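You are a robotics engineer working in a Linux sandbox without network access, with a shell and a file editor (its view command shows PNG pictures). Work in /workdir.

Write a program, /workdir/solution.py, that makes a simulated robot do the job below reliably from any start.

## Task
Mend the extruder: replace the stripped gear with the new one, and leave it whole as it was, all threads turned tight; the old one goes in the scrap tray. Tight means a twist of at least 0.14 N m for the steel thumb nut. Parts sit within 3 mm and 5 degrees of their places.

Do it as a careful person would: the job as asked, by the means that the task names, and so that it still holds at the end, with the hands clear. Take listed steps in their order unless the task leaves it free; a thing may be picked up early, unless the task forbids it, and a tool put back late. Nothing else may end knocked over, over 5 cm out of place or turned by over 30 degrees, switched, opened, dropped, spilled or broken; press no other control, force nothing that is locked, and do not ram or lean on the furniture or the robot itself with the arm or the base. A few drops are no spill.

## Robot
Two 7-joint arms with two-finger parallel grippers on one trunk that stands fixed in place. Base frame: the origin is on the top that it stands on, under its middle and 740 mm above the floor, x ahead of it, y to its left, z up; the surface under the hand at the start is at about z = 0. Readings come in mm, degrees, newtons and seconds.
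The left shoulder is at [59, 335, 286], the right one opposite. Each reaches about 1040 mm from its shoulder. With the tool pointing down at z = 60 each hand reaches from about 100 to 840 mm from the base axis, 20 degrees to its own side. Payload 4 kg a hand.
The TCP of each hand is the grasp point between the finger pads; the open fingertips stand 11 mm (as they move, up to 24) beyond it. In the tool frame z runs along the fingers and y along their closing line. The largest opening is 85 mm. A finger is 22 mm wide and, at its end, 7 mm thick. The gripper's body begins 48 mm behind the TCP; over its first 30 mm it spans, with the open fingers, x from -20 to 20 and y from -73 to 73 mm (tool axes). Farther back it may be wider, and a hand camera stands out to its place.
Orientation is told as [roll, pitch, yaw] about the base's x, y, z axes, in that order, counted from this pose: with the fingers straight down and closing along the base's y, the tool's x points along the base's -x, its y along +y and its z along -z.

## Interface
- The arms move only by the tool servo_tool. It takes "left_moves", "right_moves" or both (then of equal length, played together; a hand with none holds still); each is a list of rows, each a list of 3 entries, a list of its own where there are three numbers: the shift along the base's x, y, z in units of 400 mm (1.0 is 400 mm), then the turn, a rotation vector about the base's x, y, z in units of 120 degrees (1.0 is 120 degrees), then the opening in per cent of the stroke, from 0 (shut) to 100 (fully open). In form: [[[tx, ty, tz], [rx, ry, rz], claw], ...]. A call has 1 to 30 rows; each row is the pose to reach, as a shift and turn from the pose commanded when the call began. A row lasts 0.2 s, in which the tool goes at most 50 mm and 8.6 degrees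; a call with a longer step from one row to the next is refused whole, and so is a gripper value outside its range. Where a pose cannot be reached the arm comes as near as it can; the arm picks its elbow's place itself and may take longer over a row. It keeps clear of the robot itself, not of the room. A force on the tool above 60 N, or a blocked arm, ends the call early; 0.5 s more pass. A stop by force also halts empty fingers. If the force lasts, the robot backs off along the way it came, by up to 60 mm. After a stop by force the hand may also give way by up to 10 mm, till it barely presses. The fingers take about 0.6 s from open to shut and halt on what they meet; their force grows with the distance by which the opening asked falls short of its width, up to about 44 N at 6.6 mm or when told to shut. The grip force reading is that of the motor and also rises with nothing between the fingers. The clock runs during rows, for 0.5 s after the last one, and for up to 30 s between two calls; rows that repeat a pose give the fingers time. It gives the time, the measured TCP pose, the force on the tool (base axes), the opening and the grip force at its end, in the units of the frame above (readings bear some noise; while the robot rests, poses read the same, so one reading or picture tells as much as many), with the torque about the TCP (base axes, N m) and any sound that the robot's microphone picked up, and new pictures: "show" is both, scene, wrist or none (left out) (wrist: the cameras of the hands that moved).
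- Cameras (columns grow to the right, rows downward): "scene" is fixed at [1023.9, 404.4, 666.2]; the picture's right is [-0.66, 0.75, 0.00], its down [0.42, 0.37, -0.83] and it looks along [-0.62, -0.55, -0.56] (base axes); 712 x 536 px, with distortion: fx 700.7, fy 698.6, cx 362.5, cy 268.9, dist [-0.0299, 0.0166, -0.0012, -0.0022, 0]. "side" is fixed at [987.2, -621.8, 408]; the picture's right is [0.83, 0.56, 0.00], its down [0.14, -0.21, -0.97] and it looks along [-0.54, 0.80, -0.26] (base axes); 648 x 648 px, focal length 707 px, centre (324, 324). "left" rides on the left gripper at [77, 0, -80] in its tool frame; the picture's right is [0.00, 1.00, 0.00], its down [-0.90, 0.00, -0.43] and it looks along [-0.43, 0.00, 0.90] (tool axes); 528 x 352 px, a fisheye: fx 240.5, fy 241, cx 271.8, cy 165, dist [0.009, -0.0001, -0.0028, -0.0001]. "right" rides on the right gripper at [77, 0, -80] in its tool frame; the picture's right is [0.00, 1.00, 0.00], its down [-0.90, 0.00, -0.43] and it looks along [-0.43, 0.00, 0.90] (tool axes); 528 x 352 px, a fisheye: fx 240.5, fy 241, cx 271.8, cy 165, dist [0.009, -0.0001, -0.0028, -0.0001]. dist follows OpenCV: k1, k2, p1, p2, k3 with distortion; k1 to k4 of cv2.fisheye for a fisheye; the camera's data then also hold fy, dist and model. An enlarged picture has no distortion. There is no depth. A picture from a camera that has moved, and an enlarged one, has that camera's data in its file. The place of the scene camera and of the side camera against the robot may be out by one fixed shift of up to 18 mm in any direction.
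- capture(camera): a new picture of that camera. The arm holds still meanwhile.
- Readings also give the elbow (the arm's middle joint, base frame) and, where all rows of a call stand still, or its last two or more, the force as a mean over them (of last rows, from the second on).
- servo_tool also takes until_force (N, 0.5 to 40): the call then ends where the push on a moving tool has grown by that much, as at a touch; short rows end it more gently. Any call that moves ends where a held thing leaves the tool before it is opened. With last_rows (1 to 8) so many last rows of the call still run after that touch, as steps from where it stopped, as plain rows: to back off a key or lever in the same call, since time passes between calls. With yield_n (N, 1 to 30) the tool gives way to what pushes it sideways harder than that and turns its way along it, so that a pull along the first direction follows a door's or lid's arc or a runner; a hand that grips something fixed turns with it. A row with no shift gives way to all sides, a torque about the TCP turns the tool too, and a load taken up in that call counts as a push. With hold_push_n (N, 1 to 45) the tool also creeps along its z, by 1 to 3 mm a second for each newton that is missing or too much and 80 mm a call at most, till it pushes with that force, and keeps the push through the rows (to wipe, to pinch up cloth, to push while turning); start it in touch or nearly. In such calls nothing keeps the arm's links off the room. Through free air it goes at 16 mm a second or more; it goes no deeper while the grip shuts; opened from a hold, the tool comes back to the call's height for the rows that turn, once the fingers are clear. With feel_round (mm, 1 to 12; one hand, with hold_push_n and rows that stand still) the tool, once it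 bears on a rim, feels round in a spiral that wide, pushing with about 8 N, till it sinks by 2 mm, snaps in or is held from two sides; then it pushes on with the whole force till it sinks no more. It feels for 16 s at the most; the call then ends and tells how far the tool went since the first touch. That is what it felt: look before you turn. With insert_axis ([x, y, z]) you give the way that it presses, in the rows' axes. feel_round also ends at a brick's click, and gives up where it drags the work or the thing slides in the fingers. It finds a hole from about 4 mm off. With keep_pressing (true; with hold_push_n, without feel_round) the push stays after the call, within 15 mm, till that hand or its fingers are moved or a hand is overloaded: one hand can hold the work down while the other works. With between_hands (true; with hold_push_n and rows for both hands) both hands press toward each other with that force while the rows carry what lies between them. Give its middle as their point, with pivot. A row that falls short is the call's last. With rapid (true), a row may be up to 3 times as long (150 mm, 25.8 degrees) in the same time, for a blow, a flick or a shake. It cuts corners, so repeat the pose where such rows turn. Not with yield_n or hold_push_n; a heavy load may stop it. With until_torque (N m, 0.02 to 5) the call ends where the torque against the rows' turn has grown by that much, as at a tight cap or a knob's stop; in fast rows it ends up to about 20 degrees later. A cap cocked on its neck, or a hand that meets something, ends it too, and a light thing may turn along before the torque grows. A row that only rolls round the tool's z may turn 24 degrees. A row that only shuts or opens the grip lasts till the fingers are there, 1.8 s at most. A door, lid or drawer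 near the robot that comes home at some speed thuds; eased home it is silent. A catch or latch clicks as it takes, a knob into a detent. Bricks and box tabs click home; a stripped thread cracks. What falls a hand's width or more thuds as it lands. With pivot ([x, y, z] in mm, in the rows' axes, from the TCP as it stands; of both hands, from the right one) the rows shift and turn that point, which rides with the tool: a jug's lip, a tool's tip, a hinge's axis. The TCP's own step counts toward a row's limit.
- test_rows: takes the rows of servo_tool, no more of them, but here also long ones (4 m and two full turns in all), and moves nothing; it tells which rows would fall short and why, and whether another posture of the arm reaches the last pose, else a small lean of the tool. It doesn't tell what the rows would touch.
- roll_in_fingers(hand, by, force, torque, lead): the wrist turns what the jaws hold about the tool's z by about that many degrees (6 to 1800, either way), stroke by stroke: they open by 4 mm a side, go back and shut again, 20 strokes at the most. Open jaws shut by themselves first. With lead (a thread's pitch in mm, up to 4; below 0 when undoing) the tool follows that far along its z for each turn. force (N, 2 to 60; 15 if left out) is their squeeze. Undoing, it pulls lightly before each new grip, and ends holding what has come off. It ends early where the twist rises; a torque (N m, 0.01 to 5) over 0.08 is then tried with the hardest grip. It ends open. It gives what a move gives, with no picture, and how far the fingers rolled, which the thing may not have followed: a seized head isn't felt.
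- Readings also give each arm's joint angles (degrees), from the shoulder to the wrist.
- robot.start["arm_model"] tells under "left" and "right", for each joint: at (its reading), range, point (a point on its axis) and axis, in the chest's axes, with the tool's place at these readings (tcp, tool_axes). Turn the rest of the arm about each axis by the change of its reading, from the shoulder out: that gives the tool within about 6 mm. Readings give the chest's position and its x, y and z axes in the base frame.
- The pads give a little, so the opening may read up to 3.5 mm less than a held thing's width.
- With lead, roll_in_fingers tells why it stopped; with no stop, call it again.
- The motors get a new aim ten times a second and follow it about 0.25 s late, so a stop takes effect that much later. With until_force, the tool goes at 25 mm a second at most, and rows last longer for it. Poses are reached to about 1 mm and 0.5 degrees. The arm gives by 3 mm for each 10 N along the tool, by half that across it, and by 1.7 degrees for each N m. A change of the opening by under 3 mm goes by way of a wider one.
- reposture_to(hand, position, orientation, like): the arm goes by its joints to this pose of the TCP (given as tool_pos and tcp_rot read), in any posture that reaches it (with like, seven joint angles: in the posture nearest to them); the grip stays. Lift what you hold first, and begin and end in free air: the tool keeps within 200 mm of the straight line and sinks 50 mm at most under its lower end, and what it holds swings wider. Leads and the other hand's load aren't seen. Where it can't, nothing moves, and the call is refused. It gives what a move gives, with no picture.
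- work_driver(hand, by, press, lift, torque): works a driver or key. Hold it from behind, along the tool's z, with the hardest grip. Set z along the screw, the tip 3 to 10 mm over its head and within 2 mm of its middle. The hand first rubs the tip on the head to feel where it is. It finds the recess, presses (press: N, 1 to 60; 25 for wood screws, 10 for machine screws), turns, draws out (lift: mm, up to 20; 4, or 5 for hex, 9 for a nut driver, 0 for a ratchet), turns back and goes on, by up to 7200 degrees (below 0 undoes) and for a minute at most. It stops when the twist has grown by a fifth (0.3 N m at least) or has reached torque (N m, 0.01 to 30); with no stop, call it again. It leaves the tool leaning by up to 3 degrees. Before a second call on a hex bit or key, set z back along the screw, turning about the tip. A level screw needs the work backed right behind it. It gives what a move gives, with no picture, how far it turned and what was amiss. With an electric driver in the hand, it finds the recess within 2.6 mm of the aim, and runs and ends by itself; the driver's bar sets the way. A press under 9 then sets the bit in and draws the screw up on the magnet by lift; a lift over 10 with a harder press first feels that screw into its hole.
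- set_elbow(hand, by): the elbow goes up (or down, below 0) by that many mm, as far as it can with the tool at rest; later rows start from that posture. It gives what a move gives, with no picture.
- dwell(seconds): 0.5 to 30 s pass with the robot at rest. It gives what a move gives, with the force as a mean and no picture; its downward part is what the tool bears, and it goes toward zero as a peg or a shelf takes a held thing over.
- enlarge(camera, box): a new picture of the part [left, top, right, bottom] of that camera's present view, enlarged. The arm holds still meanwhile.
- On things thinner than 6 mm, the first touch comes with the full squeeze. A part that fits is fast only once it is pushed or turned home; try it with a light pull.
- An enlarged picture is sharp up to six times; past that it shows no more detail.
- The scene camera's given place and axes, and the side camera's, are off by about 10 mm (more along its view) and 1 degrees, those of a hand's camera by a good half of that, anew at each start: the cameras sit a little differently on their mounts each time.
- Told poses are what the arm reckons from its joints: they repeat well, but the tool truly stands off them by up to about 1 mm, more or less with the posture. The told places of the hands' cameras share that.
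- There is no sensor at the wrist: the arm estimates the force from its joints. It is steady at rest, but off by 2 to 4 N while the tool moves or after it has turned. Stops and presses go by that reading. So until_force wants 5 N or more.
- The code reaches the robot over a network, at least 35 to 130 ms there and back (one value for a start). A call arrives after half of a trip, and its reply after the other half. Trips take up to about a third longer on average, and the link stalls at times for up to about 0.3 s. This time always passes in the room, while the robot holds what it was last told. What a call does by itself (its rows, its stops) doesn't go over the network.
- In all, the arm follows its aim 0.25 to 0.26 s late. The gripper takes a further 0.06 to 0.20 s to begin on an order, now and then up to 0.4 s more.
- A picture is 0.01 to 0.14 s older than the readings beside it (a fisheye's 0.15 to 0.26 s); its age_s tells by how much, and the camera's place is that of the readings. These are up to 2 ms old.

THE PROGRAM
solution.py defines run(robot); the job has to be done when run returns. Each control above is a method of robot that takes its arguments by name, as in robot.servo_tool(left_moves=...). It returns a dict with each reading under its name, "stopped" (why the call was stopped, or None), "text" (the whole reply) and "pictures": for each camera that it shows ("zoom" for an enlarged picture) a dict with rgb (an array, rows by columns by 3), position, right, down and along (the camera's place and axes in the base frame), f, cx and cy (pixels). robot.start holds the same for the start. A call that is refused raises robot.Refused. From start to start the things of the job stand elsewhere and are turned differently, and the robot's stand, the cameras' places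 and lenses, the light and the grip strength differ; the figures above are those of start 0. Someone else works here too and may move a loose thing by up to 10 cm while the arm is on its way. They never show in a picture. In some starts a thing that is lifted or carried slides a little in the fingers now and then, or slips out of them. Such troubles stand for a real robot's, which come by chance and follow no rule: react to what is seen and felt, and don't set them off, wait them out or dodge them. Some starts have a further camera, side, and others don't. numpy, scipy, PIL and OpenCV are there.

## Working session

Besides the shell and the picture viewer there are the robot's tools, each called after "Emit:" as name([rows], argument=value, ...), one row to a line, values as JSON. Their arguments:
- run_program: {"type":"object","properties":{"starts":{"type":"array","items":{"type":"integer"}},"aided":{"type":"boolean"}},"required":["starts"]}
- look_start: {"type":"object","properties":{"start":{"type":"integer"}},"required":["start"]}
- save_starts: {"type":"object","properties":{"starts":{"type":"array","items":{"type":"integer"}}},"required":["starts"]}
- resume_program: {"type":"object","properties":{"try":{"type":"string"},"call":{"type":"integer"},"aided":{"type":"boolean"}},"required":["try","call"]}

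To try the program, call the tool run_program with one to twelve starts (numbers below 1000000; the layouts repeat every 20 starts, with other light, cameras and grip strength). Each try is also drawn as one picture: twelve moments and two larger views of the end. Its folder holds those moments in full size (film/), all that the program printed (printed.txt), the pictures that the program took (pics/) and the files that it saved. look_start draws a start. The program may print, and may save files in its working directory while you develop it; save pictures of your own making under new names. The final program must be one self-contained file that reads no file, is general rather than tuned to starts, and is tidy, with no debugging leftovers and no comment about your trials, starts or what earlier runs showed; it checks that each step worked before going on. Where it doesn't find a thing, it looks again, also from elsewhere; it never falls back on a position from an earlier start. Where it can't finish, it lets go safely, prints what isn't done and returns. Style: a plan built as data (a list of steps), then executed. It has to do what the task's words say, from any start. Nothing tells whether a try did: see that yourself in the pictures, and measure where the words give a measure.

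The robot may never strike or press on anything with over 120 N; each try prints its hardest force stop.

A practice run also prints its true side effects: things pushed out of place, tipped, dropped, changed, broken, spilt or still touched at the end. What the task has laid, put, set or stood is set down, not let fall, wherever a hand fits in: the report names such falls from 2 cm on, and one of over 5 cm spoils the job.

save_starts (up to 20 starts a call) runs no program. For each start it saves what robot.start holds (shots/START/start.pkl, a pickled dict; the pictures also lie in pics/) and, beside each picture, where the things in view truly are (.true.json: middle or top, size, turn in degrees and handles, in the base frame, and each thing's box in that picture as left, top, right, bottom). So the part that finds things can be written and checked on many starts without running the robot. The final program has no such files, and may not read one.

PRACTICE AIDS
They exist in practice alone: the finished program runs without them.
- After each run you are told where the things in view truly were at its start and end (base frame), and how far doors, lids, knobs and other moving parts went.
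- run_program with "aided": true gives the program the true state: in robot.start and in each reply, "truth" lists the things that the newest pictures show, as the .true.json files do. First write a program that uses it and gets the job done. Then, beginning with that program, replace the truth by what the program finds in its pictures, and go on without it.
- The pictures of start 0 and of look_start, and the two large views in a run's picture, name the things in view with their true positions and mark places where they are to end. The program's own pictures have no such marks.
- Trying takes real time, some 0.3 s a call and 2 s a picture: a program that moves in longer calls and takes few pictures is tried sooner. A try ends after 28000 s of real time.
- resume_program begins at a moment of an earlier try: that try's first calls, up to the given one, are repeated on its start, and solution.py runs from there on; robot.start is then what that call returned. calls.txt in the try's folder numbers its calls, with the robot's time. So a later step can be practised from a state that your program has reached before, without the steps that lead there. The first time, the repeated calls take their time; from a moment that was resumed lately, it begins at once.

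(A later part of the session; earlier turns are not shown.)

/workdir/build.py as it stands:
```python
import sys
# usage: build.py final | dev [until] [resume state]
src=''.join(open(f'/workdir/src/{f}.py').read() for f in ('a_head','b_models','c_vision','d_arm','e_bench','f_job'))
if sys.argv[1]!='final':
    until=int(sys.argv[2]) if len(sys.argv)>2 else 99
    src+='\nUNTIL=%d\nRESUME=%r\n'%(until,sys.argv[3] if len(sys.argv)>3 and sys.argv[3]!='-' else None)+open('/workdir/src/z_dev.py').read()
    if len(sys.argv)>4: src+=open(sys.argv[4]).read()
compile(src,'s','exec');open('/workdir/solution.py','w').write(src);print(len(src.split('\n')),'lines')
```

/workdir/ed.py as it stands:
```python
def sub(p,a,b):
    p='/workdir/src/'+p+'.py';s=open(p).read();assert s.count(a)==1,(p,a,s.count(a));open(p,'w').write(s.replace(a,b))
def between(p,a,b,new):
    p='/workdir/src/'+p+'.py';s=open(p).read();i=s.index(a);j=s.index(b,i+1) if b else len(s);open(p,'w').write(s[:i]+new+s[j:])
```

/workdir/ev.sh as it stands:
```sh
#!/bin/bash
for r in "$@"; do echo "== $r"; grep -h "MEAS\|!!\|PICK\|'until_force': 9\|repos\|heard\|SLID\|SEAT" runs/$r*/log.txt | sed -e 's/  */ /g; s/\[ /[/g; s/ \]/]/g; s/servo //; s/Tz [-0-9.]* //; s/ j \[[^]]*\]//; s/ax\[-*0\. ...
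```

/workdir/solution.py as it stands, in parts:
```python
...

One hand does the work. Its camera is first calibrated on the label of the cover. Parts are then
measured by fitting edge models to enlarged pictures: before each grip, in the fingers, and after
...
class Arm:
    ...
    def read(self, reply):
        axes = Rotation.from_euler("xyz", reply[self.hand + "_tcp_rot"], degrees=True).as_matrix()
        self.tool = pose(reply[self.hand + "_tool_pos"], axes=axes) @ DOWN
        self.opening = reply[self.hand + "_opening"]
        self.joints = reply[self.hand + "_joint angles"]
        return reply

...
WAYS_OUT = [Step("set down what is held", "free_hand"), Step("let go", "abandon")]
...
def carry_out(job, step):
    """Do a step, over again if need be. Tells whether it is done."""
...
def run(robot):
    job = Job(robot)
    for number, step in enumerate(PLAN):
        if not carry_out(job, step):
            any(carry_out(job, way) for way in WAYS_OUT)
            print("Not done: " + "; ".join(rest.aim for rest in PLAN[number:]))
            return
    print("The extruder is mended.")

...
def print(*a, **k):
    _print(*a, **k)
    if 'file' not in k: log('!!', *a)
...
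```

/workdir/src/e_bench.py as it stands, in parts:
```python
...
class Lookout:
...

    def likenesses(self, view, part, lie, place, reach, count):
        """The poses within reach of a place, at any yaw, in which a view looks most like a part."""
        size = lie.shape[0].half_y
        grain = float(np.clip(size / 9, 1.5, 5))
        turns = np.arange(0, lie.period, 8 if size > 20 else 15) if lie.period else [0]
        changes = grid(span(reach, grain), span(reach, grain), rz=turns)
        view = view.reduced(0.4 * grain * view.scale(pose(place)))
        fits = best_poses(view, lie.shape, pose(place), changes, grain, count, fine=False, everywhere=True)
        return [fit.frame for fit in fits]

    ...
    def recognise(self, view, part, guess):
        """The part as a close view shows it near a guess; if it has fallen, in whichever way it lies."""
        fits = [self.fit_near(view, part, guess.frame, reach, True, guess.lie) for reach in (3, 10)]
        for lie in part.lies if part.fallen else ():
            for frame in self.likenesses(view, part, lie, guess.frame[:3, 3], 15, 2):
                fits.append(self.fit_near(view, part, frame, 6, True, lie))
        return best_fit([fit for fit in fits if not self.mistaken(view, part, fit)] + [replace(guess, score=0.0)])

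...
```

Emit:
resume_program(try="016_start18", call=284, aided=true)

```text
start 18: the program ran to its end; ended at 590 s after 46 calls; force stops 0; side effects: extruder gear worn was dropped, not set down; picture: runs/036_start18/film.png
truly, at the start (base frame, mm): new gear middle [689.0, -32.0, 18.0], turned -1.0 degrees; gear housing middle [590.0, -51.0, 66.0], turned 90.0 degrees; housing cover middle [590.0, -50.0, 81.0], turned 90.0 degrees; steel thumb nut middle [604.0, -89.0, 92.0], turned 90.0 degrees; steel thumb nut middle [576.0, -11.0, 92.0], turned 90.0 degrees; scrap tray top [569.0, 86.0, 13.0], turned 8.0 degrees; extruder motor middle [590.0, -50.0, 53.0], turned 90.0 degrees; extruder leaflet middle [296.0, -58.0, 133.0], turned 82.0 degrees; extruder project board middle [590.0, -50.0, 25.0], turned 90.0 degrees; yellow patch plug middle [488.0, -428.0, 14.0], turned 90.0 degrees; yellow patch lead middle [355.0, -428.0, 12.0]; scrap tray middle [569.0, 86.0, 20.0], turned 8.0 degrees; yellow patch plug middle [222.0, -428.0, 14.0], turned 90.0 degrees; patch lead board middle [355.0, -528.0, 5.0], turned 90.0 degrees
truly, at the end (base frame, mm): new gear middle [602.0, -14.0, 64.0], turned 11.0 degrees; gear housing middle [647.0, -177.0, 20.0], turned 81.0 degrees; housing cover middle [497.0, -27.0, 14.0], turned 108.0 degrees; steel thumb nut middle [572.0, -156.0, 16.0], turned -163.0 degrees; steel thumb nut middle [600.0, -199.0, 16.0], turned 150.0 degrees; stripped gear middle [539.0, -24.0, 20.0], turned 103.0 degrees; scrap tray top [569.0, 86.0, 13.0], turned 8.0 degrees; extruder motor middle [591.0, -50.0, 53.0], turned 90.0 degrees; extruder project board middle [590.0, -50.0, 25.0], turned 90.0 degrees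; yellow patch plug middle [488.0, -428.0, 14.0], turned 90.0 degrees; scrap tray middle [569.0, 86.0, 20.0], turned 8.0 degrees; blue t-shirt middle [373.0, 423.0, 34.0], its own corners (two of the hem, then the upper outer ends) [[374.0, 492.0, 2.0], [373.0, 436.0, 1.0], [280.0, 395.0, 1.0], [455.0, 482.0, 5.0]], the middle of its top edge [368.0, 332.0, 2.0], 21% lying open; yellow patch lead middle [355.0, -428.0, 12.0]; extruder leaflet middle [296.0, -58.0, 133.0], turned 82.0 degrees; patch lead board middle [355.0, -528.0, 5.0], turned 90.0 degrees
```

```bash
cd /workdir && W=150 ./ev.sh 036
```

```text
== 036
 M 8 cover L1 [518.02 -91.38 9.] y17.6  s0.87 [([518, -91, 14], 108, 180, [9, 18])]
 . 13 t539.4 [514.1 -78. 36.1] [-0.1 0.1 -162.3] F [0.3 -2.9 2.1] op 0 31.6 ('d', [-23.2, 73.4, 0], 0) {'until_force': 9} 
 M 21 cover L1 [497.56 -27.01 9.] y17.5  s0.88 [([497, -27, 14], 108, 180, [9, 18])]
 M 26 housing L0 [651.73 -100.27 9.] y-1.1  s0.99 [([651, -101, 20], 89, 0, [9, 31])]
 . 31 t575.3 [651.7 -114.5 35.9] [-0.2 0. 178.7] F [-1.1 0.5 0.] op 0 31.1 ('d', [-1.7, -89, 0], 0) {'until_force': 9} 
 M 39 housing L0 [647.33 -176.31 9.] y-9.2  s0.99 [([647, -177, 20], 81, 0, [9, 31])]
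```

```bash
cd /workdir && cat > e.py <<'EOF'
from ed import *
between('a_head','One hand does the work.','"""\nimport','''The nearer hand does the work; the other one only helps to turn over a part that has fallen upside
down. The working hand's camera is first calibrated on the label of the cover. Parts are then
measured by fitting edge models to enlarged pictures: before each grip, in the fingers, and after
each step. Lengths are in mm, angles in degrees, and poses are 4 x 4 matrices in the base frame.
''')
sub('f_job','''            any(carry_out(job, way) for way in WAYS_OUT)
''','''            for way in WAYS_OUT:
                if carry_out(job, way):
                    break
''')
EOF
python e.py; python build.py final; cat > lint.py <<'EOF'
import ast,collections,re
s=open('solution.py').read();t=ast.parse(s)
use=collections.Counter()
for n in ast.walk(t):
    if isinstance(n,ast.Name) and isinstance(n.ctx,ast.Load): use[n.id]+=1
    if isinstance(n,ast.Attribute) and isinstance(n.ctx,ast.Load): use[n.attr]+=1
    if isinstance(n,ast.Constant) and isinstance(n.value,str): use[n.value]+=1
for n in ast.walk(t):
    if isinstance(n,(ast.FunctionDef,ast.ClassDef)) and not use[n.name] and not n.name.startswith('__'): print('unused def',n.name)
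    if isinstance(n,ast.Name) and isinstance(n.ctx,ast.Store) and not use[n.id] and n.id!='_': print('unused name',n.id,n.lineno)
    if isinstance(n,ast.Attribute) and isinstance(n.ctx,ast.Store) and not use[n.attr]: print('unused attr',n.attr)
    if isinstance(n,ast.alias) and not use[n.asname or n.name]: print('unused import',n.name)
    if isinstance(n,ast.FunctionDef):
        loads={m.id for m in ast.walk(n) if isinstance(m,ast.Name) and isinstance(m.ctx,ast.Load)}
        for a in [a.arg for a in n.args.args]+[m.id for m in ast.walk(n) if isinstance(m,ast.Name) and isinstance(m.ctx,ast.Store)]:
            if a not in loads and a not in('_','self'): print('unused local',n.name,a)
print([i+1 for i,l in enumerate(s.split('\n')) if len(l)>120], re.findall(r'truth|open\(|pickle|\n\n\n\n',s))
EOF
python lint.py
```

```text
1509 lines
unused def run
unused local likenesses part
[] []
```

```bash
cd /workdir && sed -i 's/def likenesses(self, view, part, lie,/def likenesses(self, view, lie,/; s/self.likenesses(view, part, lie,/self.likenesses(view, lie,/' src/e_bench.py && sed -i 's/in which a view looks most like a part\."""/in which a view looks most like a part lying so."""/' src/e_bench.py && python build.py final && python lint.py && grep -n "likenesses(" solution.py && rm -rf src_v3 && cp -r src src_v3 && cp solution.py final_v3.py && md5sum solution.py
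```

```text
1509 lines
unused def run
[] []
828:    def likenesses(self, view, lie, place, reach, count):
865:            for frame in self.likenesses(view, lie, guess.frame[:3, 3], 15, 2):
893:                for frame in self.likenesses(view, lie, place, 130, 8)]
2f0a1816af70c5a68d39cc0da4fdbd73  solution.py
```

Emit:
run_program(starts=[100,101,102,103,104,105,106,107,108,109,110,111])

```text
start 100: the program ran to its end; ended at 807 s after 359 calls; force stops 0; side effects: none; picture: runs/037_start100/film.png
truly, at the start (base frame, mm): new gear middle [606.0, 15.0, 18.0], turned -72.0 degrees; gear housing middle [540.0, -1.0, 66.0], turned 90.0 degrees; housing cover middle [540.0, 0.0, 81.0], turned 90.0 degrees; steel thumb nut middle [554.0, -39.0, 92.0], turned 90.0 degrees; steel thumb nut middle [526.0, 39.0, 92.0], turned 90.0 degrees; scrap tray top [432.0, 20.0, 13.0], turned 66.0 degrees; yellow patch plug middle [438.0, -378.0, 14.0], turned 90.0 degrees; extruder leaflet middle [246.0, 30.0, 133.0], turned 86.0 degrees; extruder motor middle [540.0, 0.0, 53.0], turned 90.0 degrees; scrap tray middle [432.0, 20.0, 20.0], turned 66.0 degrees; yellow patch lead middle [305.0, -378.0, 12.0]; extruder project board middle [540.0, 0.0, 25.0], turned 90.0 degrees; blue t-shirt middle [323.0, 473.0, 34.0], its own corners (two of the hem, then the upper outer ends) [[324.0, 542.0, 2.0], [323.0, 486.0, 1.0], [230.0, 445.0, 1.0], [405.0, 532.0, 5.0]], the middle of its top edge [318.0, 382.0, 2.0], 21% lying open; patch lead board middle [305.0, -478.0, 5.0], turned 90.0 degrees
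truly, at the end (base frame, mm): new gear middle [540.0, 12.0, 66.0], turned 1.0 degrees; gear housing middle [540.0, -2.0, 66.0], turned 89.0 degrees; housing cover middle [541.0, 0.0, 81.0], turned 90.0 degrees; steel thumb nut middle [554.0, -39.0, 92.0], turned 86.0 degrees; steel thumb nut middle [526.0, 39.0, 92.0], turned 85.0 degrees; stripped gear middle [437.0, 21.0, 22.0], turned 119.0 degrees; scrap tray top [432.0, 20.0, 13.0], turned 66.0 degrees; extruder motor middle [540.0, 0.0, 53.0], turned 90.0 degrees; extruder project board middle [540.0, 0.0, 25.0], turned 90.0 degrees; scrap tray middle [432.0, 20.0, 20.0], turned 66.0 degrees; blue t-shirt middle [323.0, 473.0, 34.0], its own corners (two of the hem, then the upper outer ends) [[324.0, 542.0, 2.0], [323.0, 486.0, 1.0], [230.0, 445.0, 1.0], [405.0, 532.0, 5.0]], the middle of its top edge [318.0, 382.0, 2.0], 21% lying open; extruder leaflet middle [246.0, 30.0, 133.0], turned 86.0 degrees; yellow patch plug middle [438.0, -378.0, 14.0], turned 90.0 degrees; yellow patch lead middle [305.0, -378.0, 12.0]
The extruder is mended.

start 101: the program ran to its end; ended at 896 s after 436 calls; force stops 0; side effects: none; picture: runs/037_start101/film.png
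truly, at the start (base frame, mm): new gear middle [667.0, -77.0, 18.0], turned -143.0 degrees; gear housing middle [590.0, -51.0, 66.0], turned 90.0 degrees; housing cover middle [590.0, -50.0, 81.0], turned 90.0 degrees; steel thumb nut middle [604.0, -89.0, 92.0], turned 90.0 degrees; steel thumb nut middle [576.0, -11.0, 92.0], turned 90.0 degrees; scrap tray top [515.0, 115.0, 13.0], turned 90.0 degrees; extruder leaflet middle [301.0, -55.0, 133.0], turned 91.0 degrees; scrap tray middle [515.0, 115.0, 20.0], turned 90.0 degrees; extruder motor middle [590.0, -50.0, 53.0], turned 90.0 degrees; extruder project board middle [590.0, -50.0, 25.0], turned 90.0 degrees; yellow patch plug middle [488.0, -428.0, 14.0], turned 90.0 degrees; yellow patch lead middle [355.0, -428.0, 12.0]; blue t-shirt middle [373.0, 423.0, 34.0], its own corners (two of the hem, then the upper outer ends) [[373.0, 492.0, 2.0], [373.0, 436.0, 1.0], [279.0, 396.0, 1.0], [455.0, 483.0, 5.0]], the middle of its top edge [368.0, 332.0, 2.0], 21% lying open
truly, at the end (base frame, mm): new gear middle [590.0, -39.0, 66.0], turned -90.0 degrees; gear housing middle [591.0, -51.0, 66.0], turned 89.0 degrees; housing cover middle [591.0, -50.0, 81.0], turned 90.0 degrees; steel thumb nut middle [604.0, -89.0, 92.0], turned 84.0 degrees; steel thumb nut middle [576.0, -11.0, 92.0], turned 88.0 degrees; stripped gear middle [521.0, 103.0, 22.0], turned 30.0 degrees; scrap tray top [515.0, 115.0, 13.0], turned 90.0 degrees; extruder motor middle [590.0, -50.0, 53.0], turned 90.0 degrees; extruder project board middle [591.0, -50.0, 25.0], turned 90.0 degrees; extruder leaflet middle [301.0, -55.0, 133.0], turned 91.0 degrees; blue t-shirt middle [373.0, 423.0, 34.0], its own corners (two of the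 hem, then the upper outer ends) [[373.0, 492.0, 2.0], [373.0, 436.0, 1.0], [279.0, 396.0, 1.0], [455.0, 483.0, 5.0]], the middle of its top edge [368.0, 332.0, 2.0], 21% lying open; scrap tray middle [515.0, 115.0, 20.0], turned 90.0 degrees; yellow patch plug middle [488.0, -428.0, 14.0], turned 90.0 degrees; yellow patch lead middle [355.0, -428.0, 12.0]
screw the first thumb nut tight: the first nut does not go on
The extruder is mended.

start 102: the program ran to its end; ended at 879 s after 370 calls; force stops 0; side effects: none; picture: runs/037_start102/film.png
truly, at the start (base frame, mm): new gear middle [553.0, -64.0, 18.0], turned -76.0 degrees; gear housing middle [590.0, 49.0, 66.0], turned 90.0 degrees; housing cover middle [590.0, 50.0, 81.0], turned 90.0 degrees; steel thumb nut middle [604.0, 11.0, 92.0], turned 90.0 degrees; steel thumb nut middle [576.0, 89.0, 92.0], turned 90.0 degrees; scrap tray top [515.0, 215.0, 13.0], turned 90.0 degrees; scrap tray middle [515.0, 215.0, 20.0], turned 90.0 degrees; extruder leaflet middle [300.0, 13.0, 133.0], turned 80.0 degrees; yellow patch plug middle [488.0, -328.0, 14.0], turned 90.0 degrees; yellow patch lead middle [355.0, -328.0, 12.0]; extruder motor middle [590.0, 50.0, 53.0], turned 90.0 degrees; blue t-shirt middle [373.0, 523.0, 34.0], its own corners (two of the hem, then the upper outer ends) [[373.0, 592.0, 2.0], [373.0, 536.0, 1.0], [279.0, 496.0, 1.0], [455.0, 583.0, 5.0]], the middle of its top edge [368.0, 432.0, 2.0], 21% lying open; extruder project board middle [590.0, 50.0, 25.0], turned 90.0 degrees; yellow patch plug middle [222.0, -328.0, 14.0], turned 90.0 degrees; patch lead board middle [355.0, -428.0, 5.0], turned 90.0 degrees
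truly, at the end (base frame, mm): new gear middle [590.0, 62.0, 66.0], turned -68.0 degrees; gear housing middle [591.0, 49.0, 66.0], turned 91.0 degrees; housing cover middle [591.0, 49.0, 81.0], turned 91.0 degrees; steel thumb nut middle [605.0, 11.0, 92.0], turned 86.0 degrees; steel thumb nut middle [575.0, 89.0, 92.0], turned 88.0 degrees; stripped gear middle [518.0, 202.0, 22.0], turned 137.0 degrees; scrap tray top [515.0, 215.0, 13.0], turned 90.0 degrees; extruder motor middle [590.0, 50.0, 53.0], turned 91.0 degrees; extruder project board middle [590.0, 50.0, 25.0], turned 90.0 degrees; extruder leaflet middle [300.0, 13.0, 133.0], turned 80.0 degrees; scrap tray middle [515.0, 215.0, 20.0], turned 90.0 degrees; blue t-shirt middle [373.0, 523.0, 34.0], its own corners (two of the hem, then the upper outer ends) [[373.0, 592.0, 2.0], [373.0, 536.0, 1.0], [279.0, 496.0, 1.0], [455.0, 583.0, 5.0]], the middle of its top edge [368.0, 432.0, 2.0], 21% lying open; yellow patch plug middle [488.0, -328.0, 14.0], turned 90.0 degrees; yellow patch lead middle [355.0, -328.0, 12.0]
The extruder is mended.

start 103: the program ran to its end; ended at 877 s after 384 calls; force stops 0; side effects: none; picture: runs/037_start103/film.png
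truly, at the start (base frame, mm): new gear middle [697.0, -70.0, 14.0], turned 88.0 degrees; gear housing middle [540.0, 49.0, 66.0], turned 90.0 degrees; housing cover middle [540.0, 50.0, 81.0], turned 90.0 degrees; steel thumb nut middle [554.0, 11.0, 92.0], turned 90.0 degrees; steel thumb nut middle [526.0, 89.0, 92.0], turned 90.0 degrees; scrap tray top [515.0, 185.0, 13.0], turned 104.0 degrees; extruder leaflet middle [262.0, 21.0, 133.0], turned 88.0 degrees; extruder motor middle [540.0, 50.0, 53.0], turned 90.0 degrees; extruder project board middle [540.0, 50.0, 25.0], turned 90.0 degrees; yellow patch plug middle [438.0, -328.0, 14.0], turned 90.0 degrees; yellow patch lead middle [305.0, -328.0, 12.0]; scrap tray middle [515.0, 185.0, 20.0], turned 104.0 degrees; yellow patch plug middle [172.0, -328.0, 14.0], turned 90.0 degrees; patch lead board middle [305.0, -428.0, 5.0], turned 90.0 degrees
truly, at the end (base frame, mm): new gear middle [540.0, 61.0, 66.0], turned 88.0 degrees; gear housing middle [539.0, 49.0, 66.0], turned 90.0 degrees; housing cover middle [540.0, 50.0, 81.0], turned 90.0 degrees; steel thumb nut middle [554.0, 11.0, 92.0], turned 83.0 degrees; steel thumb nut middle [526.0, 89.0, 92.0], turned 85.0 degrees; stripped gear middle [517.0, 174.0, 22.0], turned 59.0 degrees; scrap tray top [515.0, 185.0, 13.0], turned 104.0 degrees; extruder motor middle [540.0, 50.0, 53.0], turned 90.0 degrees; extruder project board middle [540.0, 50.0, 25.0], turned 90.0 degrees; extruder leaflet middle [262.0, 21.0, 133.0], turned 88.0 degrees; scrap tray middle [515.0, 185.0, 20.0], turned 104.0 degrees; blue t-shirt middle [323.0, 523.0, 34.0], its own corners (two of the hem, then the upper outer ends) [[323.0, 592.0, 2.0], [323.0, 536.0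, 1.0], [229.0, 496.0, 1.0], [405.0, 583.0, 5.0]], the middle of its top edge [318.0, 432.0, 2.0], 21% lying open; yellow patch plug middle [438.0, -328.0, 14.0], turned 90.0 degrees; yellow patch lead middle [305.0, -328.0, 12.0]
The extruder is mended.

start 104: the program ran to its end; ended at 849 s after 381 calls; force stops 0; side effects: none; picture: runs/037_start104/film.png
truly, at the start (base frame, mm): new gear middle [607.0, -147.0, 18.0], turned 99.0 degrees; gear housing middle [540.0, -1.0, 66.0], turned 90.0 degrees; housing cover middle [540.0, 0.0, 81.0], turned 90.0 degrees; steel thumb nut middle [554.0, -39.0, 92.0], turned 90.0 degrees; steel thumb nut middle [526.0, 39.0, 92.0], turned 90.0 degrees; scrap tray top [524.0, 126.0, 13.0], turned -157.0 degrees; yellow patch plug middle [438.0, -378.0, 14.0], turned 90.0 degrees; scrap tray middle [524.0, 126.0, 20.0], turned -157.0 degrees; extruder leaflet middle [264.0, -6.0, 133.0], turned 88.0 degrees; extruder motor middle [540.0, 0.0, 53.0], turned 90.0 degrees; yellow patch lead middle [305.0, -378.0, 12.0]; extruder project board middle [540.0, 0.0, 25.0], turned 90.0 degrees; patch lead board middle [305.0, -478.0, 5.0], turned 90.0 degrees; blue t-shirt middle [323.0, 473.0, 34.0], its own corners (two of the hem, then the upper outer ends) [[324.0, 542.0, 2.0], [323.0, 486.0, 1.0], [230.0, 445.0, 1.0], [405.0, 532.0, 5.0]], the middle of its top edge [318.0, 382.0, 2.0], 21% lying open; yellow patch plug middle [172.0, -378.0, 14.0], turned 90.0 degrees
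truly, at the end (base frame, mm): new gear middle [540.0, 11.0, 66.0], turned 107.0 degrees; gear housing middle [541.0, -2.0, 66.0], turned 91.0 degrees; housing cover middle [539.0, -1.0, 81.0], turned 91.0 degrees; steel thumb nut middle [554.0, -40.0, 92.0], turned 84.0 degrees; steel thumb nut middle [526.0, 38.0, 92.0], turned 83.0 degrees; stripped gear middle [523.0, 120.0, 22.0], turned 88.0 degrees; scrap tray top [524.0, 126.0, 13.0], turned -157.0 degrees; extruder motor middle [540.0, -1.0, 53.0], turned 90.0 degrees; extruder project board middle [540.0, 0.0, 25.0], turned 90.0 degrees; scrap tray middle [524.0, 126.0, 20.0], turned -157.0 degrees; extruder leaflet middle [264.0, -6.0, 133.0], turned 88.0 degrees; blue t-shirt middle [323.0, 473.0, 34.0], its own corners (two of the hem, then the upper outer ends) [[324.0, 542.0, 2.0], [323.0, 486.0, 1.0], [230.0, 445.0, 1.0], [405.0, 532.0, 5.0]], the middle of its top edge [318.0, 382.0, 2.0], 21% lying open; yellow patch plug middle [438.0, -378.0, 14.0], turned 90.0 degrees; yellow patch lead middle [305.0, -378.0, 12.0]
The extruder is mended.

start 105: the program ran to its end; ended at 866 s after 392 calls; force stops 0; side effects: none; picture: runs/037_start105/film.png
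truly, at the start (base frame, mm): new gear middle [471.0, 6.0, 18.0], turned -167.0 degrees; gear housing middle [540.0, -1.0, 66.0], turned 90.0 degrees; housing cover middle [540.0, 0.0, 81.0], turned 90.0 degrees; steel thumb nut middle [554.0, -39.0, 92.0], turned 90.0 degrees; steel thumb nut middle [526.0, 39.0, 92.0], turned 90.0 degrees; scrap tray top [658.0, -44.0, 13.0], turned -61.0 degrees; extruder leaflet middle [256.0, 20.0, 133.0], turned 84.0 degrees; extruder motor middle [540.0, 0.0, 53.0], turned 90.0 degrees; extruder project board middle [540.0, 0.0, 25.0], turned 90.0 degrees; yellow patch plug middle [438.0, -378.0, 14.0], turned 90.0 degrees; scrap tray middle [658.0, -44.0, 20.0], turned -61.0 degrees; yellow patch lead middle [305.0, -378.0, 12.0]; blue t-shirt middle [323.0, 473.0, 34.0], its own corners (two of the hem, then the upper outer ends) [[323.0, 542.0, 2.0], [323.0, 486.0, 1.0], [229.0, 446.0, 1.0], [405.0, 533.0, 5.0]], the middle of its top edge [318.0, 382.0, 2.0], 21% lying open
truly, at the end (base frame, mm): new gear middle [540.0, 12.0, 66.0], turned -98.0 degrees; gear housing middle [541.0, -1.0, 66.0], turned 89.0 degrees; housing cover middle [541.0, 0.0, 81.0], turned 90.0 degrees; steel thumb nut middle [554.0, -39.0, 92.0], turned 85.0 degrees; steel thumb nut middle [526.0, 39.0, 92.0], turned 84.0 degrees; stripped gear middle [649.0, -35.0, 22.0], turned 63.0 degrees; scrap tray top [658.0, -44.0, 13.0], turned -61.0 degrees; extruder motor middle [540.0, 0.0, 53.0], turned 90.0 degrees; extruder project board middle [540.0, 0.0, 25.0], turned 90.0 degrees; scrap tray middle [658.0, -44.0, 20.0], turned -61.0 degrees; extruder leaflet middle [256.0, 20.0, 133.0], turned 84.0 degrees; blue t-shirt middle [323.0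, 473.0, 34.0], its own corners (two of the hem, then the upper outer ends) [[323.0, 542.0, 2.0], [323.0, 486.0, 1.0], [229.0, 446.0, 1.0], [405.0, 533.0, 5.0]], the middle of its top edge [318.0, 382.0, 2.0], 21% lying open; yellow patch plug middle [438.0, -378.0, 14.0], turned 90.0 degrees; yellow patch lead middle [305.0, -378.0, 12.0]
put the gear housing back: the housing does not lie as it was seen
The extruder is mended.

start 106: the program ran to its end; ended at 815 s after 365 calls; force stops 0; side effects: none; picture: runs/037_start106/film.png
truly, at the start (base frame, mm): new gear middle [701.0, -129.0, 18.0], turned 16.0 degrees; gear housing middle [590.0, -51.0, 66.0], turned 90.0 degrees; housing cover middle [590.0, -50.0, 81.0], turned 90.0 degrees; steel thumb nut middle [604.0, -89.0, 92.0], turned 90.0 degrees; steel thumb nut middle [576.0, -11.0, 92.0], turned 90.0 degrees; scrap tray top [515.0, 115.0, 13.0], turned 90.0 degrees; extruder leaflet middle [302.0, -56.0, 133.0], turned 88.0 degrees; scrap tray middle [515.0, 115.0, 20.0], turned 90.0 degrees; extruder motor middle [590.0, -50.0, 53.0], turned 90.0 degrees; extruder project board middle [590.0, -50.0, 25.0], turned 90.0 degrees; yellow patch plug middle [488.0, -428.0, 14.0], turned 90.0 degrees; yellow patch lead middle [355.0, -428.0, 12.0]; blue t-shirt middle [373.0, 423.0, 34.0], its own corners (two of the hem, then the upper outer ends) [[374.0, 492.0, 2.0], [373.0, 436.0, 1.0], [280.0, 395.0, 1.0], [455.0, 482.0, 5.0]], the middle of its top edge [368.0, 332.0, 2.0], 21% lying open; yellow patch plug middle [222.0, -428.0, 14.0], turned 90.0 degrees
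truly, at the end (base frame, mm): new gear middle [589.0, -40.0, 66.0], turned 18.0 degrees; gear housing middle [590.0, -53.0, 66.0], turned 90.0 degrees; housing cover middle [589.0, -52.0, 81.0], turned 90.0 degrees; steel thumb nut middle [603.0, -90.0, 92.0], turned 86.0 degrees; steel thumb nut middle [576.0, -12.0, 92.0], turned 82.0 degrees; stripped gear middle [522.0, 102.0, 22.0], turned 29.0 degrees; scrap tray top [515.0, 115.0, 13.0], turned 90.0 degrees; extruder motor middle [589.0, -51.0, 53.0], turned 90.0 degrees; extruder project board middle [590.0, -51.0, 25.0], turned 90.0 degrees; extruder leaflet middle [302.0, -56.0, 133.0], turned 88.0 degrees; blue t-shirt middle [373.0, 423.0, 34.0], its own corners (two of the hem, then the upper outer ends) [[374.0, 492.0, 2.0], [373.0, 436.0, 1.0], [280.0, 395.0, 1.0], [455.0, 482.0, 5.0]], the middle of its top edge [368.0, 332.0, 2.0], 21% lying open; scrap tray middle [515.0, 115.0, 20.0], turned 90.0 degrees; yellow patch plug middle [488.0, -428.0, 14.0], turned 90.0 degrees; yellow patch lead middle [355.0, -428.0, 12.0]
The extruder is mended.

start 107: the program ran to its end; ended at 860 s after 374 calls; force stops 0; side effects: none; picture: runs/037_start107/film.png
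truly, at the start (base frame, mm): new gear middle [719.0, -56.0, 18.0], turned -149.0 degrees; gear housing middle [590.0, 49.0, 66.0], turned 90.0 degrees; housing cover middle [590.0, 50.0, 81.0], turned 90.0 degrees; steel thumb nut middle [604.0, 11.0, 92.0], turned 90.0 degrees; steel thumb nut middle [576.0, 89.0, 92.0], turned 90.0 degrees; scrap tray top [733.0, 35.0, 13.0], turned -84.0 degrees; extruder leaflet middle [294.0, 26.0, 133.0], turned 99.0 degrees; extruder motor middle [590.0, 50.0, 53.0], turned 90.0 degrees; yellow patch plug middle [488.0, -328.0, 14.0], turned 90.0 degrees; yellow patch lead middle [355.0, -328.0, 12.0]; extruder project board middle [590.0, 50.0, 25.0], turned 90.0 degrees; yellow patch plug middle [222.0, -328.0, 14.0], turned 90.0 degrees; blue t-shirt middle [373.0, 523.0, 34.0], its own corners (two of the hem, then the upper outer ends) [[374.0, 592.0, 2.0], [373.0, 536.0, 1.0], [280.0, 495.0, 1.0], [455.0, 582.0, 5.0]], the middle of its top edge [368.0, 432.0, 2.0], 21% lying open; patch lead board middle [355.0, -428.0, 5.0], turned 90.0 degrees
truly, at the end (base frame, mm): new gear middle [590.0, 62.0, 66.0], turned -152.0 degrees; gear housing middle [590.0, 49.0, 66.0], turned 90.0 degrees; housing cover middle [591.0, 51.0, 81.0], turned 90.0 degrees; steel thumb nut middle [604.0, 11.0, 92.0], turned -135.0 degrees; steel thumb nut middle [576.0, 89.0, 92.0], turned 85.0 degrees; stripped gear middle [729.0, 38.0, 23.0], turned 13.0 degrees; scrap tray top [733.0, 35.0, 13.0], turned -84.0 degrees; extruder motor middle [590.0, 50.0, 53.0], turned 90.0 degrees; extruder project board middle [590.0, 50.0, 25.0], turned 90.0 degrees; scrap tray middle [734.0, 35.0, 19.0], turned -84.0 degrees; extruder leaflet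 middle [294.0, 26.0, 133.0], turned 99.0 degrees; blue t-shirt middle [373.0, 523.0, 34.0], its own corners (two of the hem, then the upper outer ends) [[374.0, 592.0, 2.0], [373.0, 536.0, 1.0], [280.0, 495.0, 1.0], [455.0, 582.0, 5.0]], the middle of its top edge [368.0, 432.0, 2.0], 21% lying open; yellow patch plug middle [488.0, -328.0, 14.0], turned 90.0 degrees; yellow patch lead middle [355.0, -328.0, 12.0]
The extruder is mended.

start 108: the program ran to its end; ended at 878 s after 378 calls; force stops 0; side effects: none; picture: runs/037_start108/film.png
truly, at the start (base frame, mm): new gear middle [529.0, -154.0, 18.0], turned -58.0 degrees; gear housing middle [540.0, -1.0, 66.0], turned 90.0 degrees; housing cover middle [540.0, 0.0, 81.0], turned 90.0 degrees; steel thumb nut middle [554.0, -39.0, 92.0], turned 90.0 degrees; steel thumb nut middle [526.0, 39.0, 92.0], turned 90.0 degrees; scrap tray top [516.0, 114.0, 13.0], turned 90.0 degrees; extruder leaflet middle [243.0, -38.0, 133.0], turned 87.0 degrees; extruder motor middle [540.0, 0.0, 53.0], turned 90.0 degrees; scrap tray middle [516.0, 114.0, 20.0], turned 90.0 degrees; extruder project board middle [540.0, 0.0, 25.0], turned 90.0 degrees; yellow patch plug middle [438.0, -378.0, 14.0], turned 90.0 degrees; yellow patch lead middle [305.0, -378.0, 12.0]; blue t-shirt middle [323.0, 473.0, 34.0], its own corners (two of the hem, then the upper outer ends) [[323.0, 542.0, 2.0], [323.0, 486.0, 1.0], [229.0, 446.0, 1.0], [405.0, 533.0, 5.0]], the middle of its top edge [318.0, 382.0, 2.0], 21% lying open
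truly, at the end (base frame, mm): new gear middle [539.0, 12.0, 66.0], turned -57.0 degrees; gear housing middle [540.0, -1.0, 66.0], turned 90.0 degrees; housing cover middle [540.0, -1.0, 81.0], turned 90.0 degrees; steel thumb nut middle [554.0, -39.0, 92.0], turned 71.0 degrees; steel thumb nut middle [526.0, 39.0, 92.0], turned 76.0 degrees; stripped gear middle [520.0, 102.0, 22.0], turned 44.0 degrees; scrap tray top [516.0, 114.0, 13.0], turned 90.0 degrees; extruder motor middle [540.0, 0.0, 53.0], turned 90.0 degrees; extruder project board middle [540.0, 0.0, 25.0], turned 90.0 degrees; scrap tray middle [516.0, 114.0, 20.0], turned 90.0 degrees; extruder leaflet middle [243.0, -38.0, 133.0], turned 87.0 degrees; blue t-shirt middle [323.0, 473.0, 34.0], its own corners (two of the hem, then the upper outer ends) [[323.0, 542.0, 2.0], [323.0, 486.0, 1.0], [229.0, 446.0, 1.0], [405.0, 533.0, 5.0]], the middle of its top edge [318.0, 382.0, 2.0], 21% lying open; yellow patch plug middle [438.0, -378.0, 14.0], turned 90.0 degrees; yellow patch lead middle [305.0, -378.0, 12.0]
The extruder is mended.

start 109: the program ran to its end; ended at 873 s after 388 calls; force stops 0; side effects: none; picture: runs/037_start109/film.png
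truly, at the start (base frame, mm): new gear middle [532.0, -142.0, 18.0], turned -136.0 degrees; gear housing middle [540.0, -1.0, 66.0], turned 90.0 degrees; housing cover middle [540.0, 0.0, 81.0], turned 90.0 degrees; steel thumb nut middle [554.0, -39.0, 92.0], turned 90.0 degrees; steel thumb nut middle [526.0, 39.0, 92.0], turned 90.0 degrees; scrap tray top [442.0, -29.0, 13.0], turned -174.0 degrees; yellow patch plug middle [438.0, -378.0, 14.0], turned 90.0 degrees; extruder motor middle [540.0, 0.0, 53.0], turned 90.0 degrees; scrap tray middle [442.0, -29.0, 20.0], turned -174.0 degrees; extruder leaflet middle [256.0, 17.0, 133.0], turned 92.0 degrees; extruder project board middle [540.0, 0.0, 25.0], turned 90.0 degrees; yellow patch lead middle [305.0, -378.0, 12.0]; patch lead board middle [305.0, -478.0, 5.0], turned 90.0 degrees; blue t-shirt middle [323.0, 473.0, 34.0], its own corners (two of the hem, then the upper outer ends) [[324.0, 542.0, 2.0], [323.0, 486.0, 1.0], [230.0, 445.0, 1.0], [405.0, 532.0, 5.0]], the middle of its top edge [318.0, 382.0, 2.0], 21% lying open; yellow patch plug middle [172.0, -378.0, 14.0], turned 90.0 degrees
truly, at the end (base frame, mm): new gear middle [540.0, 12.0, 66.0], turned -144.0 degrees; gear housing middle [541.0, -1.0, 66.0], turned 90.0 degrees; housing cover middle [541.0, 1.0, 81.0], turned 90.0 degrees; steel thumb nut middle [555.0, -39.0, 92.0], turned 78.0 degrees; steel thumb nut middle [526.0, 39.0, 92.0], turned 80.0 degrees; stripped gear middle [454.0, -26.0, 22.0], turned 46.0 degrees; scrap tray top [442.0, -29.0, 13.0], turned -174.0 degrees; extruder motor middle [540.0, 0.0, 53.0], turned 90.0 degrees; extruder project board middle [540.0, 0.0, 25.0], turned 90.0 degrees; scrap tray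 middle [442.0, -29.0, 20.0], turned -174.0 degrees; extruder leaflet middle [256.0, 17.0, 133.0], turned 92.0 degrees; blue t-shirt middle [323.0, 473.0, 34.0], its own corners (two of the hem, then the upper outer ends) [[324.0, 542.0, 2.0], [323.0, 486.0, 1.0], [230.0, 445.0, 1.0], [405.0, 532.0, 5.0]], the middle of its top edge [318.0, 382.0, 2.0], 21% lying open; yellow patch plug middle [438.0, -378.0, 14.0], turned 90.0 degrees; yellow patch lead middle [305.0, -378.0, 12.0]
fit the new gear: the new gear does not lie as it was seen
The extruder is mended.

start 110: the program ran to its end; ended at 815 s after 363 calls; force stops 0; side effects: none; picture: runs/037_start110/film.png
truly, at the start (base frame, mm): new gear middle [725.0, -226.0, 18.0], turned -166.0 degrees; gear housing middle [590.0, -101.0, 66.0], turned 90.0 degrees; housing cover middle [590.0, -100.0, 81.0], turned 90.0 degrees; steel thumb nut middle [604.0, -139.0, 92.0], turned 90.0 degrees; steel thumb nut middle [576.0, -61.0, 92.0], turned 90.0 degrees; scrap tray top [534.0, 22.0, 13.0], turned -77.0 degrees; extruder leaflet middle [302.0, -94.0, 133.0], turned 83.0 degrees; scrap tray middle [534.0, 22.0, 20.0], turned -77.0 degrees; extruder motor middle [590.0, -100.0, 53.0], turned 90.0 degrees; extruder project board middle [590.0, -100.0, 25.0], turned 90.0 degrees; yellow patch lead middle [355.0, -478.0, 12.0]; yellow patch plug middle [488.0, -478.0, 14.0], turned 90.0 degrees
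truly, at the end (base frame, mm): new gear middle [589.0, -88.0, 66.0], turned -162.0 degrees; gear housing middle [591.0, -101.0, 66.0], turned 90.0 degrees; housing cover middle [591.0, -100.0, 81.0], turned 90.0 degrees; steel thumb nut middle [604.0, -139.0, 92.0], turned 81.0 degrees; steel thumb nut middle [576.0, -61.0, 92.0], turned 87.0 degrees; stripped gear middle [541.0, 11.0, 22.0], turned 59.0 degrees; scrap tray top [534.0, 22.0, 13.0], turned -77.0 degrees; extruder motor middle [590.0, -100.0, 53.0], turned 90.0 degrees; extruder project board middle [590.0, -100.0, 25.0], turned 90.0 degrees; scrap tray middle [534.0, 22.0, 20.0], turned -77.0 degrees; extruder leaflet middle [302.0, -94.0, 133.0], turned 83.0 degrees; blue t-shirt middle [373.0, 373.0, 34.0], its own corners (two of the hem, then the upper outer ends) [[373.0, 442.0, 2.0], [373.0, 386.0, 1.0], [280.0, 345.0, 1.0], [455.0, 432.0, 5.0]], the middle of its top edge [368.0, 282.0, 2.0], 21% lying open; yellow patch plug middle [488.0, -478.0, 14.0], turned 90.0 degrees; yellow patch lead middle [355.0, -478.0, 12.0]
The extruder is mended.

start 111: the program ran to its end; ended at 840 s after 365 calls; force stops 0; side effects: none; picture: runs/037_start111/film.png
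truly, at the start (base frame, mm): new gear middle [558.0, -87.0, 18.0], turned 1.0 degrees; gear housing middle [540.0, -1.0, 66.0], turned 90.0 degrees; housing cover middle [540.0, 0.0, 81.0], turned 90.0 degrees; steel thumb nut middle [554.0, -39.0, 92.0], turned 90.0 degrees; steel thumb nut middle [526.0, 39.0, 92.0], turned 90.0 degrees; scrap tray top [513.0, 134.0, 13.0], turned 35.0 degrees; extruder motor middle [540.0, 0.0, 53.0], turned 90.0 degrees; extruder leaflet middle [243.0, 20.0, 133.0], turned 98.0 degrees; extruder project board middle [540.0, 0.0, 25.0], turned 90.0 degrees; yellow patch plug middle [438.0, -378.0, 14.0], turned 90.0 degrees; yellow patch lead middle [305.0, -378.0, 12.0]; scrap tray middle [513.0, 134.0, 20.0], turned 35.0 degrees; yellow patch plug middle [172.0, -378.0, 14.0], turned 90.0 degrees
truly, at the end (base frame, mm): new gear middle [541.0, 12.0, 66.0], turned -3.0 degrees; gear housing middle [541.0, -1.0, 66.0], turned 89.0 degrees; housing cover middle [541.0, 0.0, 81.0], turned 89.0 degrees; steel thumb nut middle [554.0, -39.0, 92.0], turned 88.0 degrees; steel thumb nut middle [527.0, 39.0, 92.0], turned 78.0 degrees; stripped gear middle [510.0, 127.0, 22.0], turned 118.0 degrees; scrap tray top [513.0, 134.0, 13.0], turned 35.0 degrees; extruder motor middle [540.0, 0.0, 53.0], turned 90.0 degrees; extruder project board middle [541.0, 0.0, 25.0], turned 90.0 degrees; scrap tray middle [513.0, 134.0, 20.0], turned 35.0 degrees; blue t-shirt middle [323.0, 473.0, 34.0], its own corners (two of the hem, then the upper outer ends) [[324.0, 542.0, 2.0], [323.0, 486.0, 1.0], [230.0, 445.0, 1.0], [405.0, 532.0, 5.0]], the middle of its top edge [318.0, 382.0, 2.0], 21% lying open; extruder leaflet middle [243.0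, 20.0, 133.0], turned 98.0 degrees; yellow patch plug middle [438.0, -378.0, 14.0], turned 90.0 degrees; yellow patch lead middle [305.0, -378.0, 12.0]
The extruder is mended.
```

View /workdir/runs/037_start101/film.png

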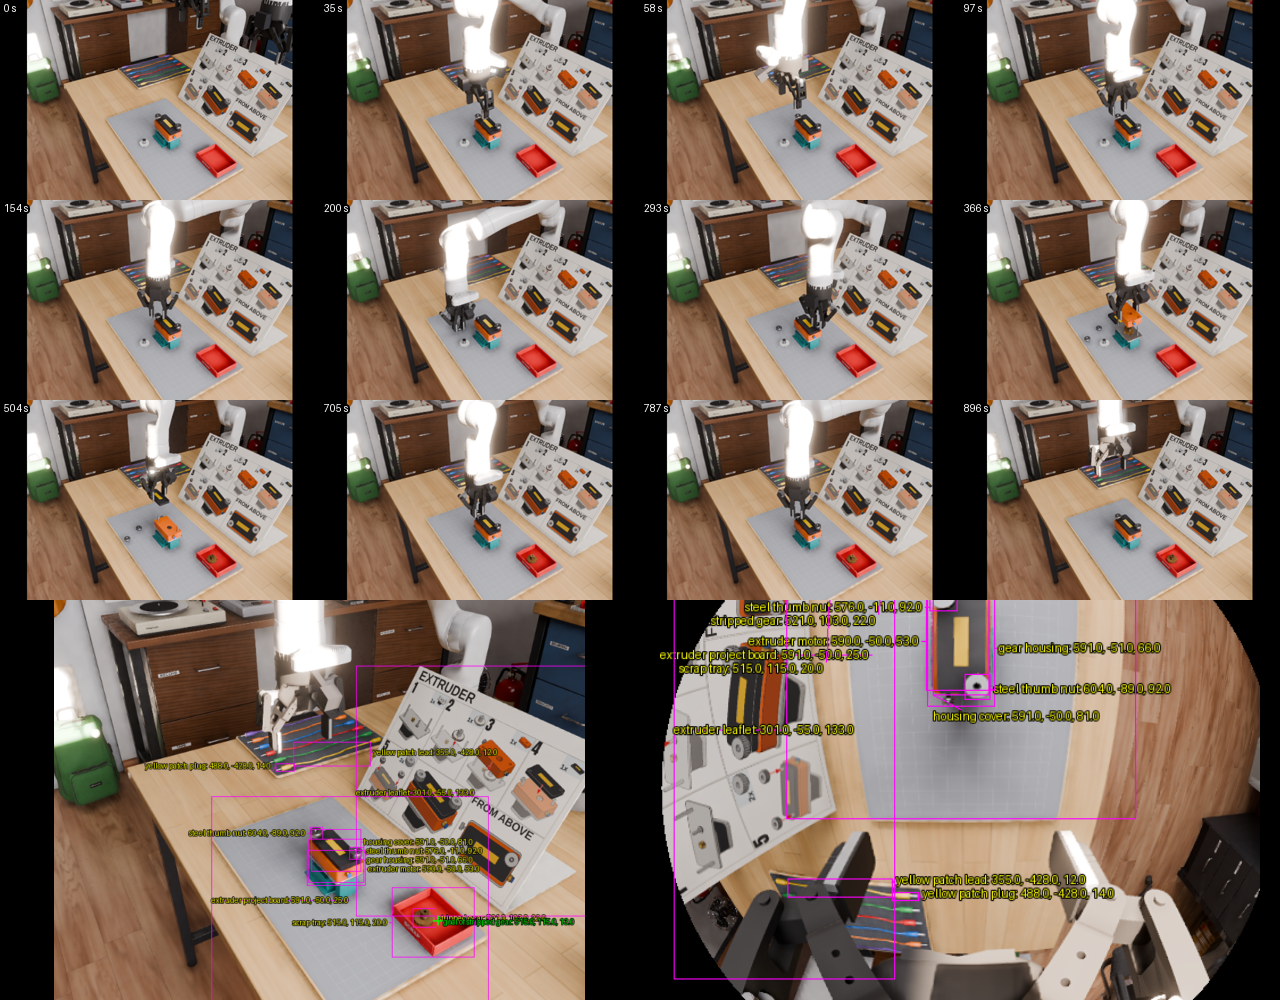

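```bash
cd /workdir; ls runs/037_start101/pics | tail -40 | tr '\n' ' '; sed -n '352,392p' runs/037_start101/calls.txt | cut -c1-150
```

```text
387_zoom.json 387_zoom.png 388_zoom.json 388_zoom.png 390_zoom.json 390_zoom.png 393_zoom.json 393_zoom.png 396_zoom.json 396_zoom.png 400_zoom.json 400_zoom.png 407_zoom.json 407_zoom.png 413_zoom.json 413_zoom.png 419_zoom.json 419_zoom.png 424_zoom.json 424_zoom.png 438_zoom.json 438_zoom.png 439_zoom.json 439_zoom.png 441_zoom.json 441_zoom.png 444_zoom.json 444_zoom.png 447_zoom.json 447_zoom.png 451_zoom.json 451_zoom.png 479_zoom.json 479_zoom.png 482_zoom.json 482_zoom.png 485_zoom.json 485_zoom.png 487_zoom.json 487_zoom.png 352 698.4 s servo_tool
353 698.5 s enlarge
354 699.9 s servo_tool
355 701.6 s servo_tool
356 702.9 s servo_tool
357 704.0 s servo_tool
358 705.2 s servo_tool
359 705.2 s enlarge
360 706.9 s servo_tool
361 708.2 s servo_tool
362 709.4 s servo_tool
363 710.6 s servo_tool
364 711.7 s servo_tool
365 711.8 s enlarge
366 713.4 s servo_tool
367 714.9 s servo_tool
368 716.2 s servo_tool
369 717.4 s servo_tool
370 718.5 s servo_tool
371 718.6 s enlarge
372 720.4 s servo_tool
373 721.7 s servo_tool
374 722.9 s servo_tool
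375 724.0 s servo_tool
376 724.1 s enlarge
377 725.9 s servo_tool
378 727.2 s servo_tool
379 728.3 s servo_tool
380 729.5 s servo_tool
381 732.1 s servo_tool
382 733.9 s servo_tool
383 736.4 s servo_tool
384 737.5 s servo_tool
385 738.4 s servo_tool
386 739.8 s servo_tool
387 741.5 s servo_tool
388 742.9 s servo_tool
389 743.0 s enlarge
390 743.3 s enlarge
391 745.0 s servo_tool
392 745.1 s enlarge
```

```bash
cd /workdir && python build.py dev
```

```text
1584 lines
```

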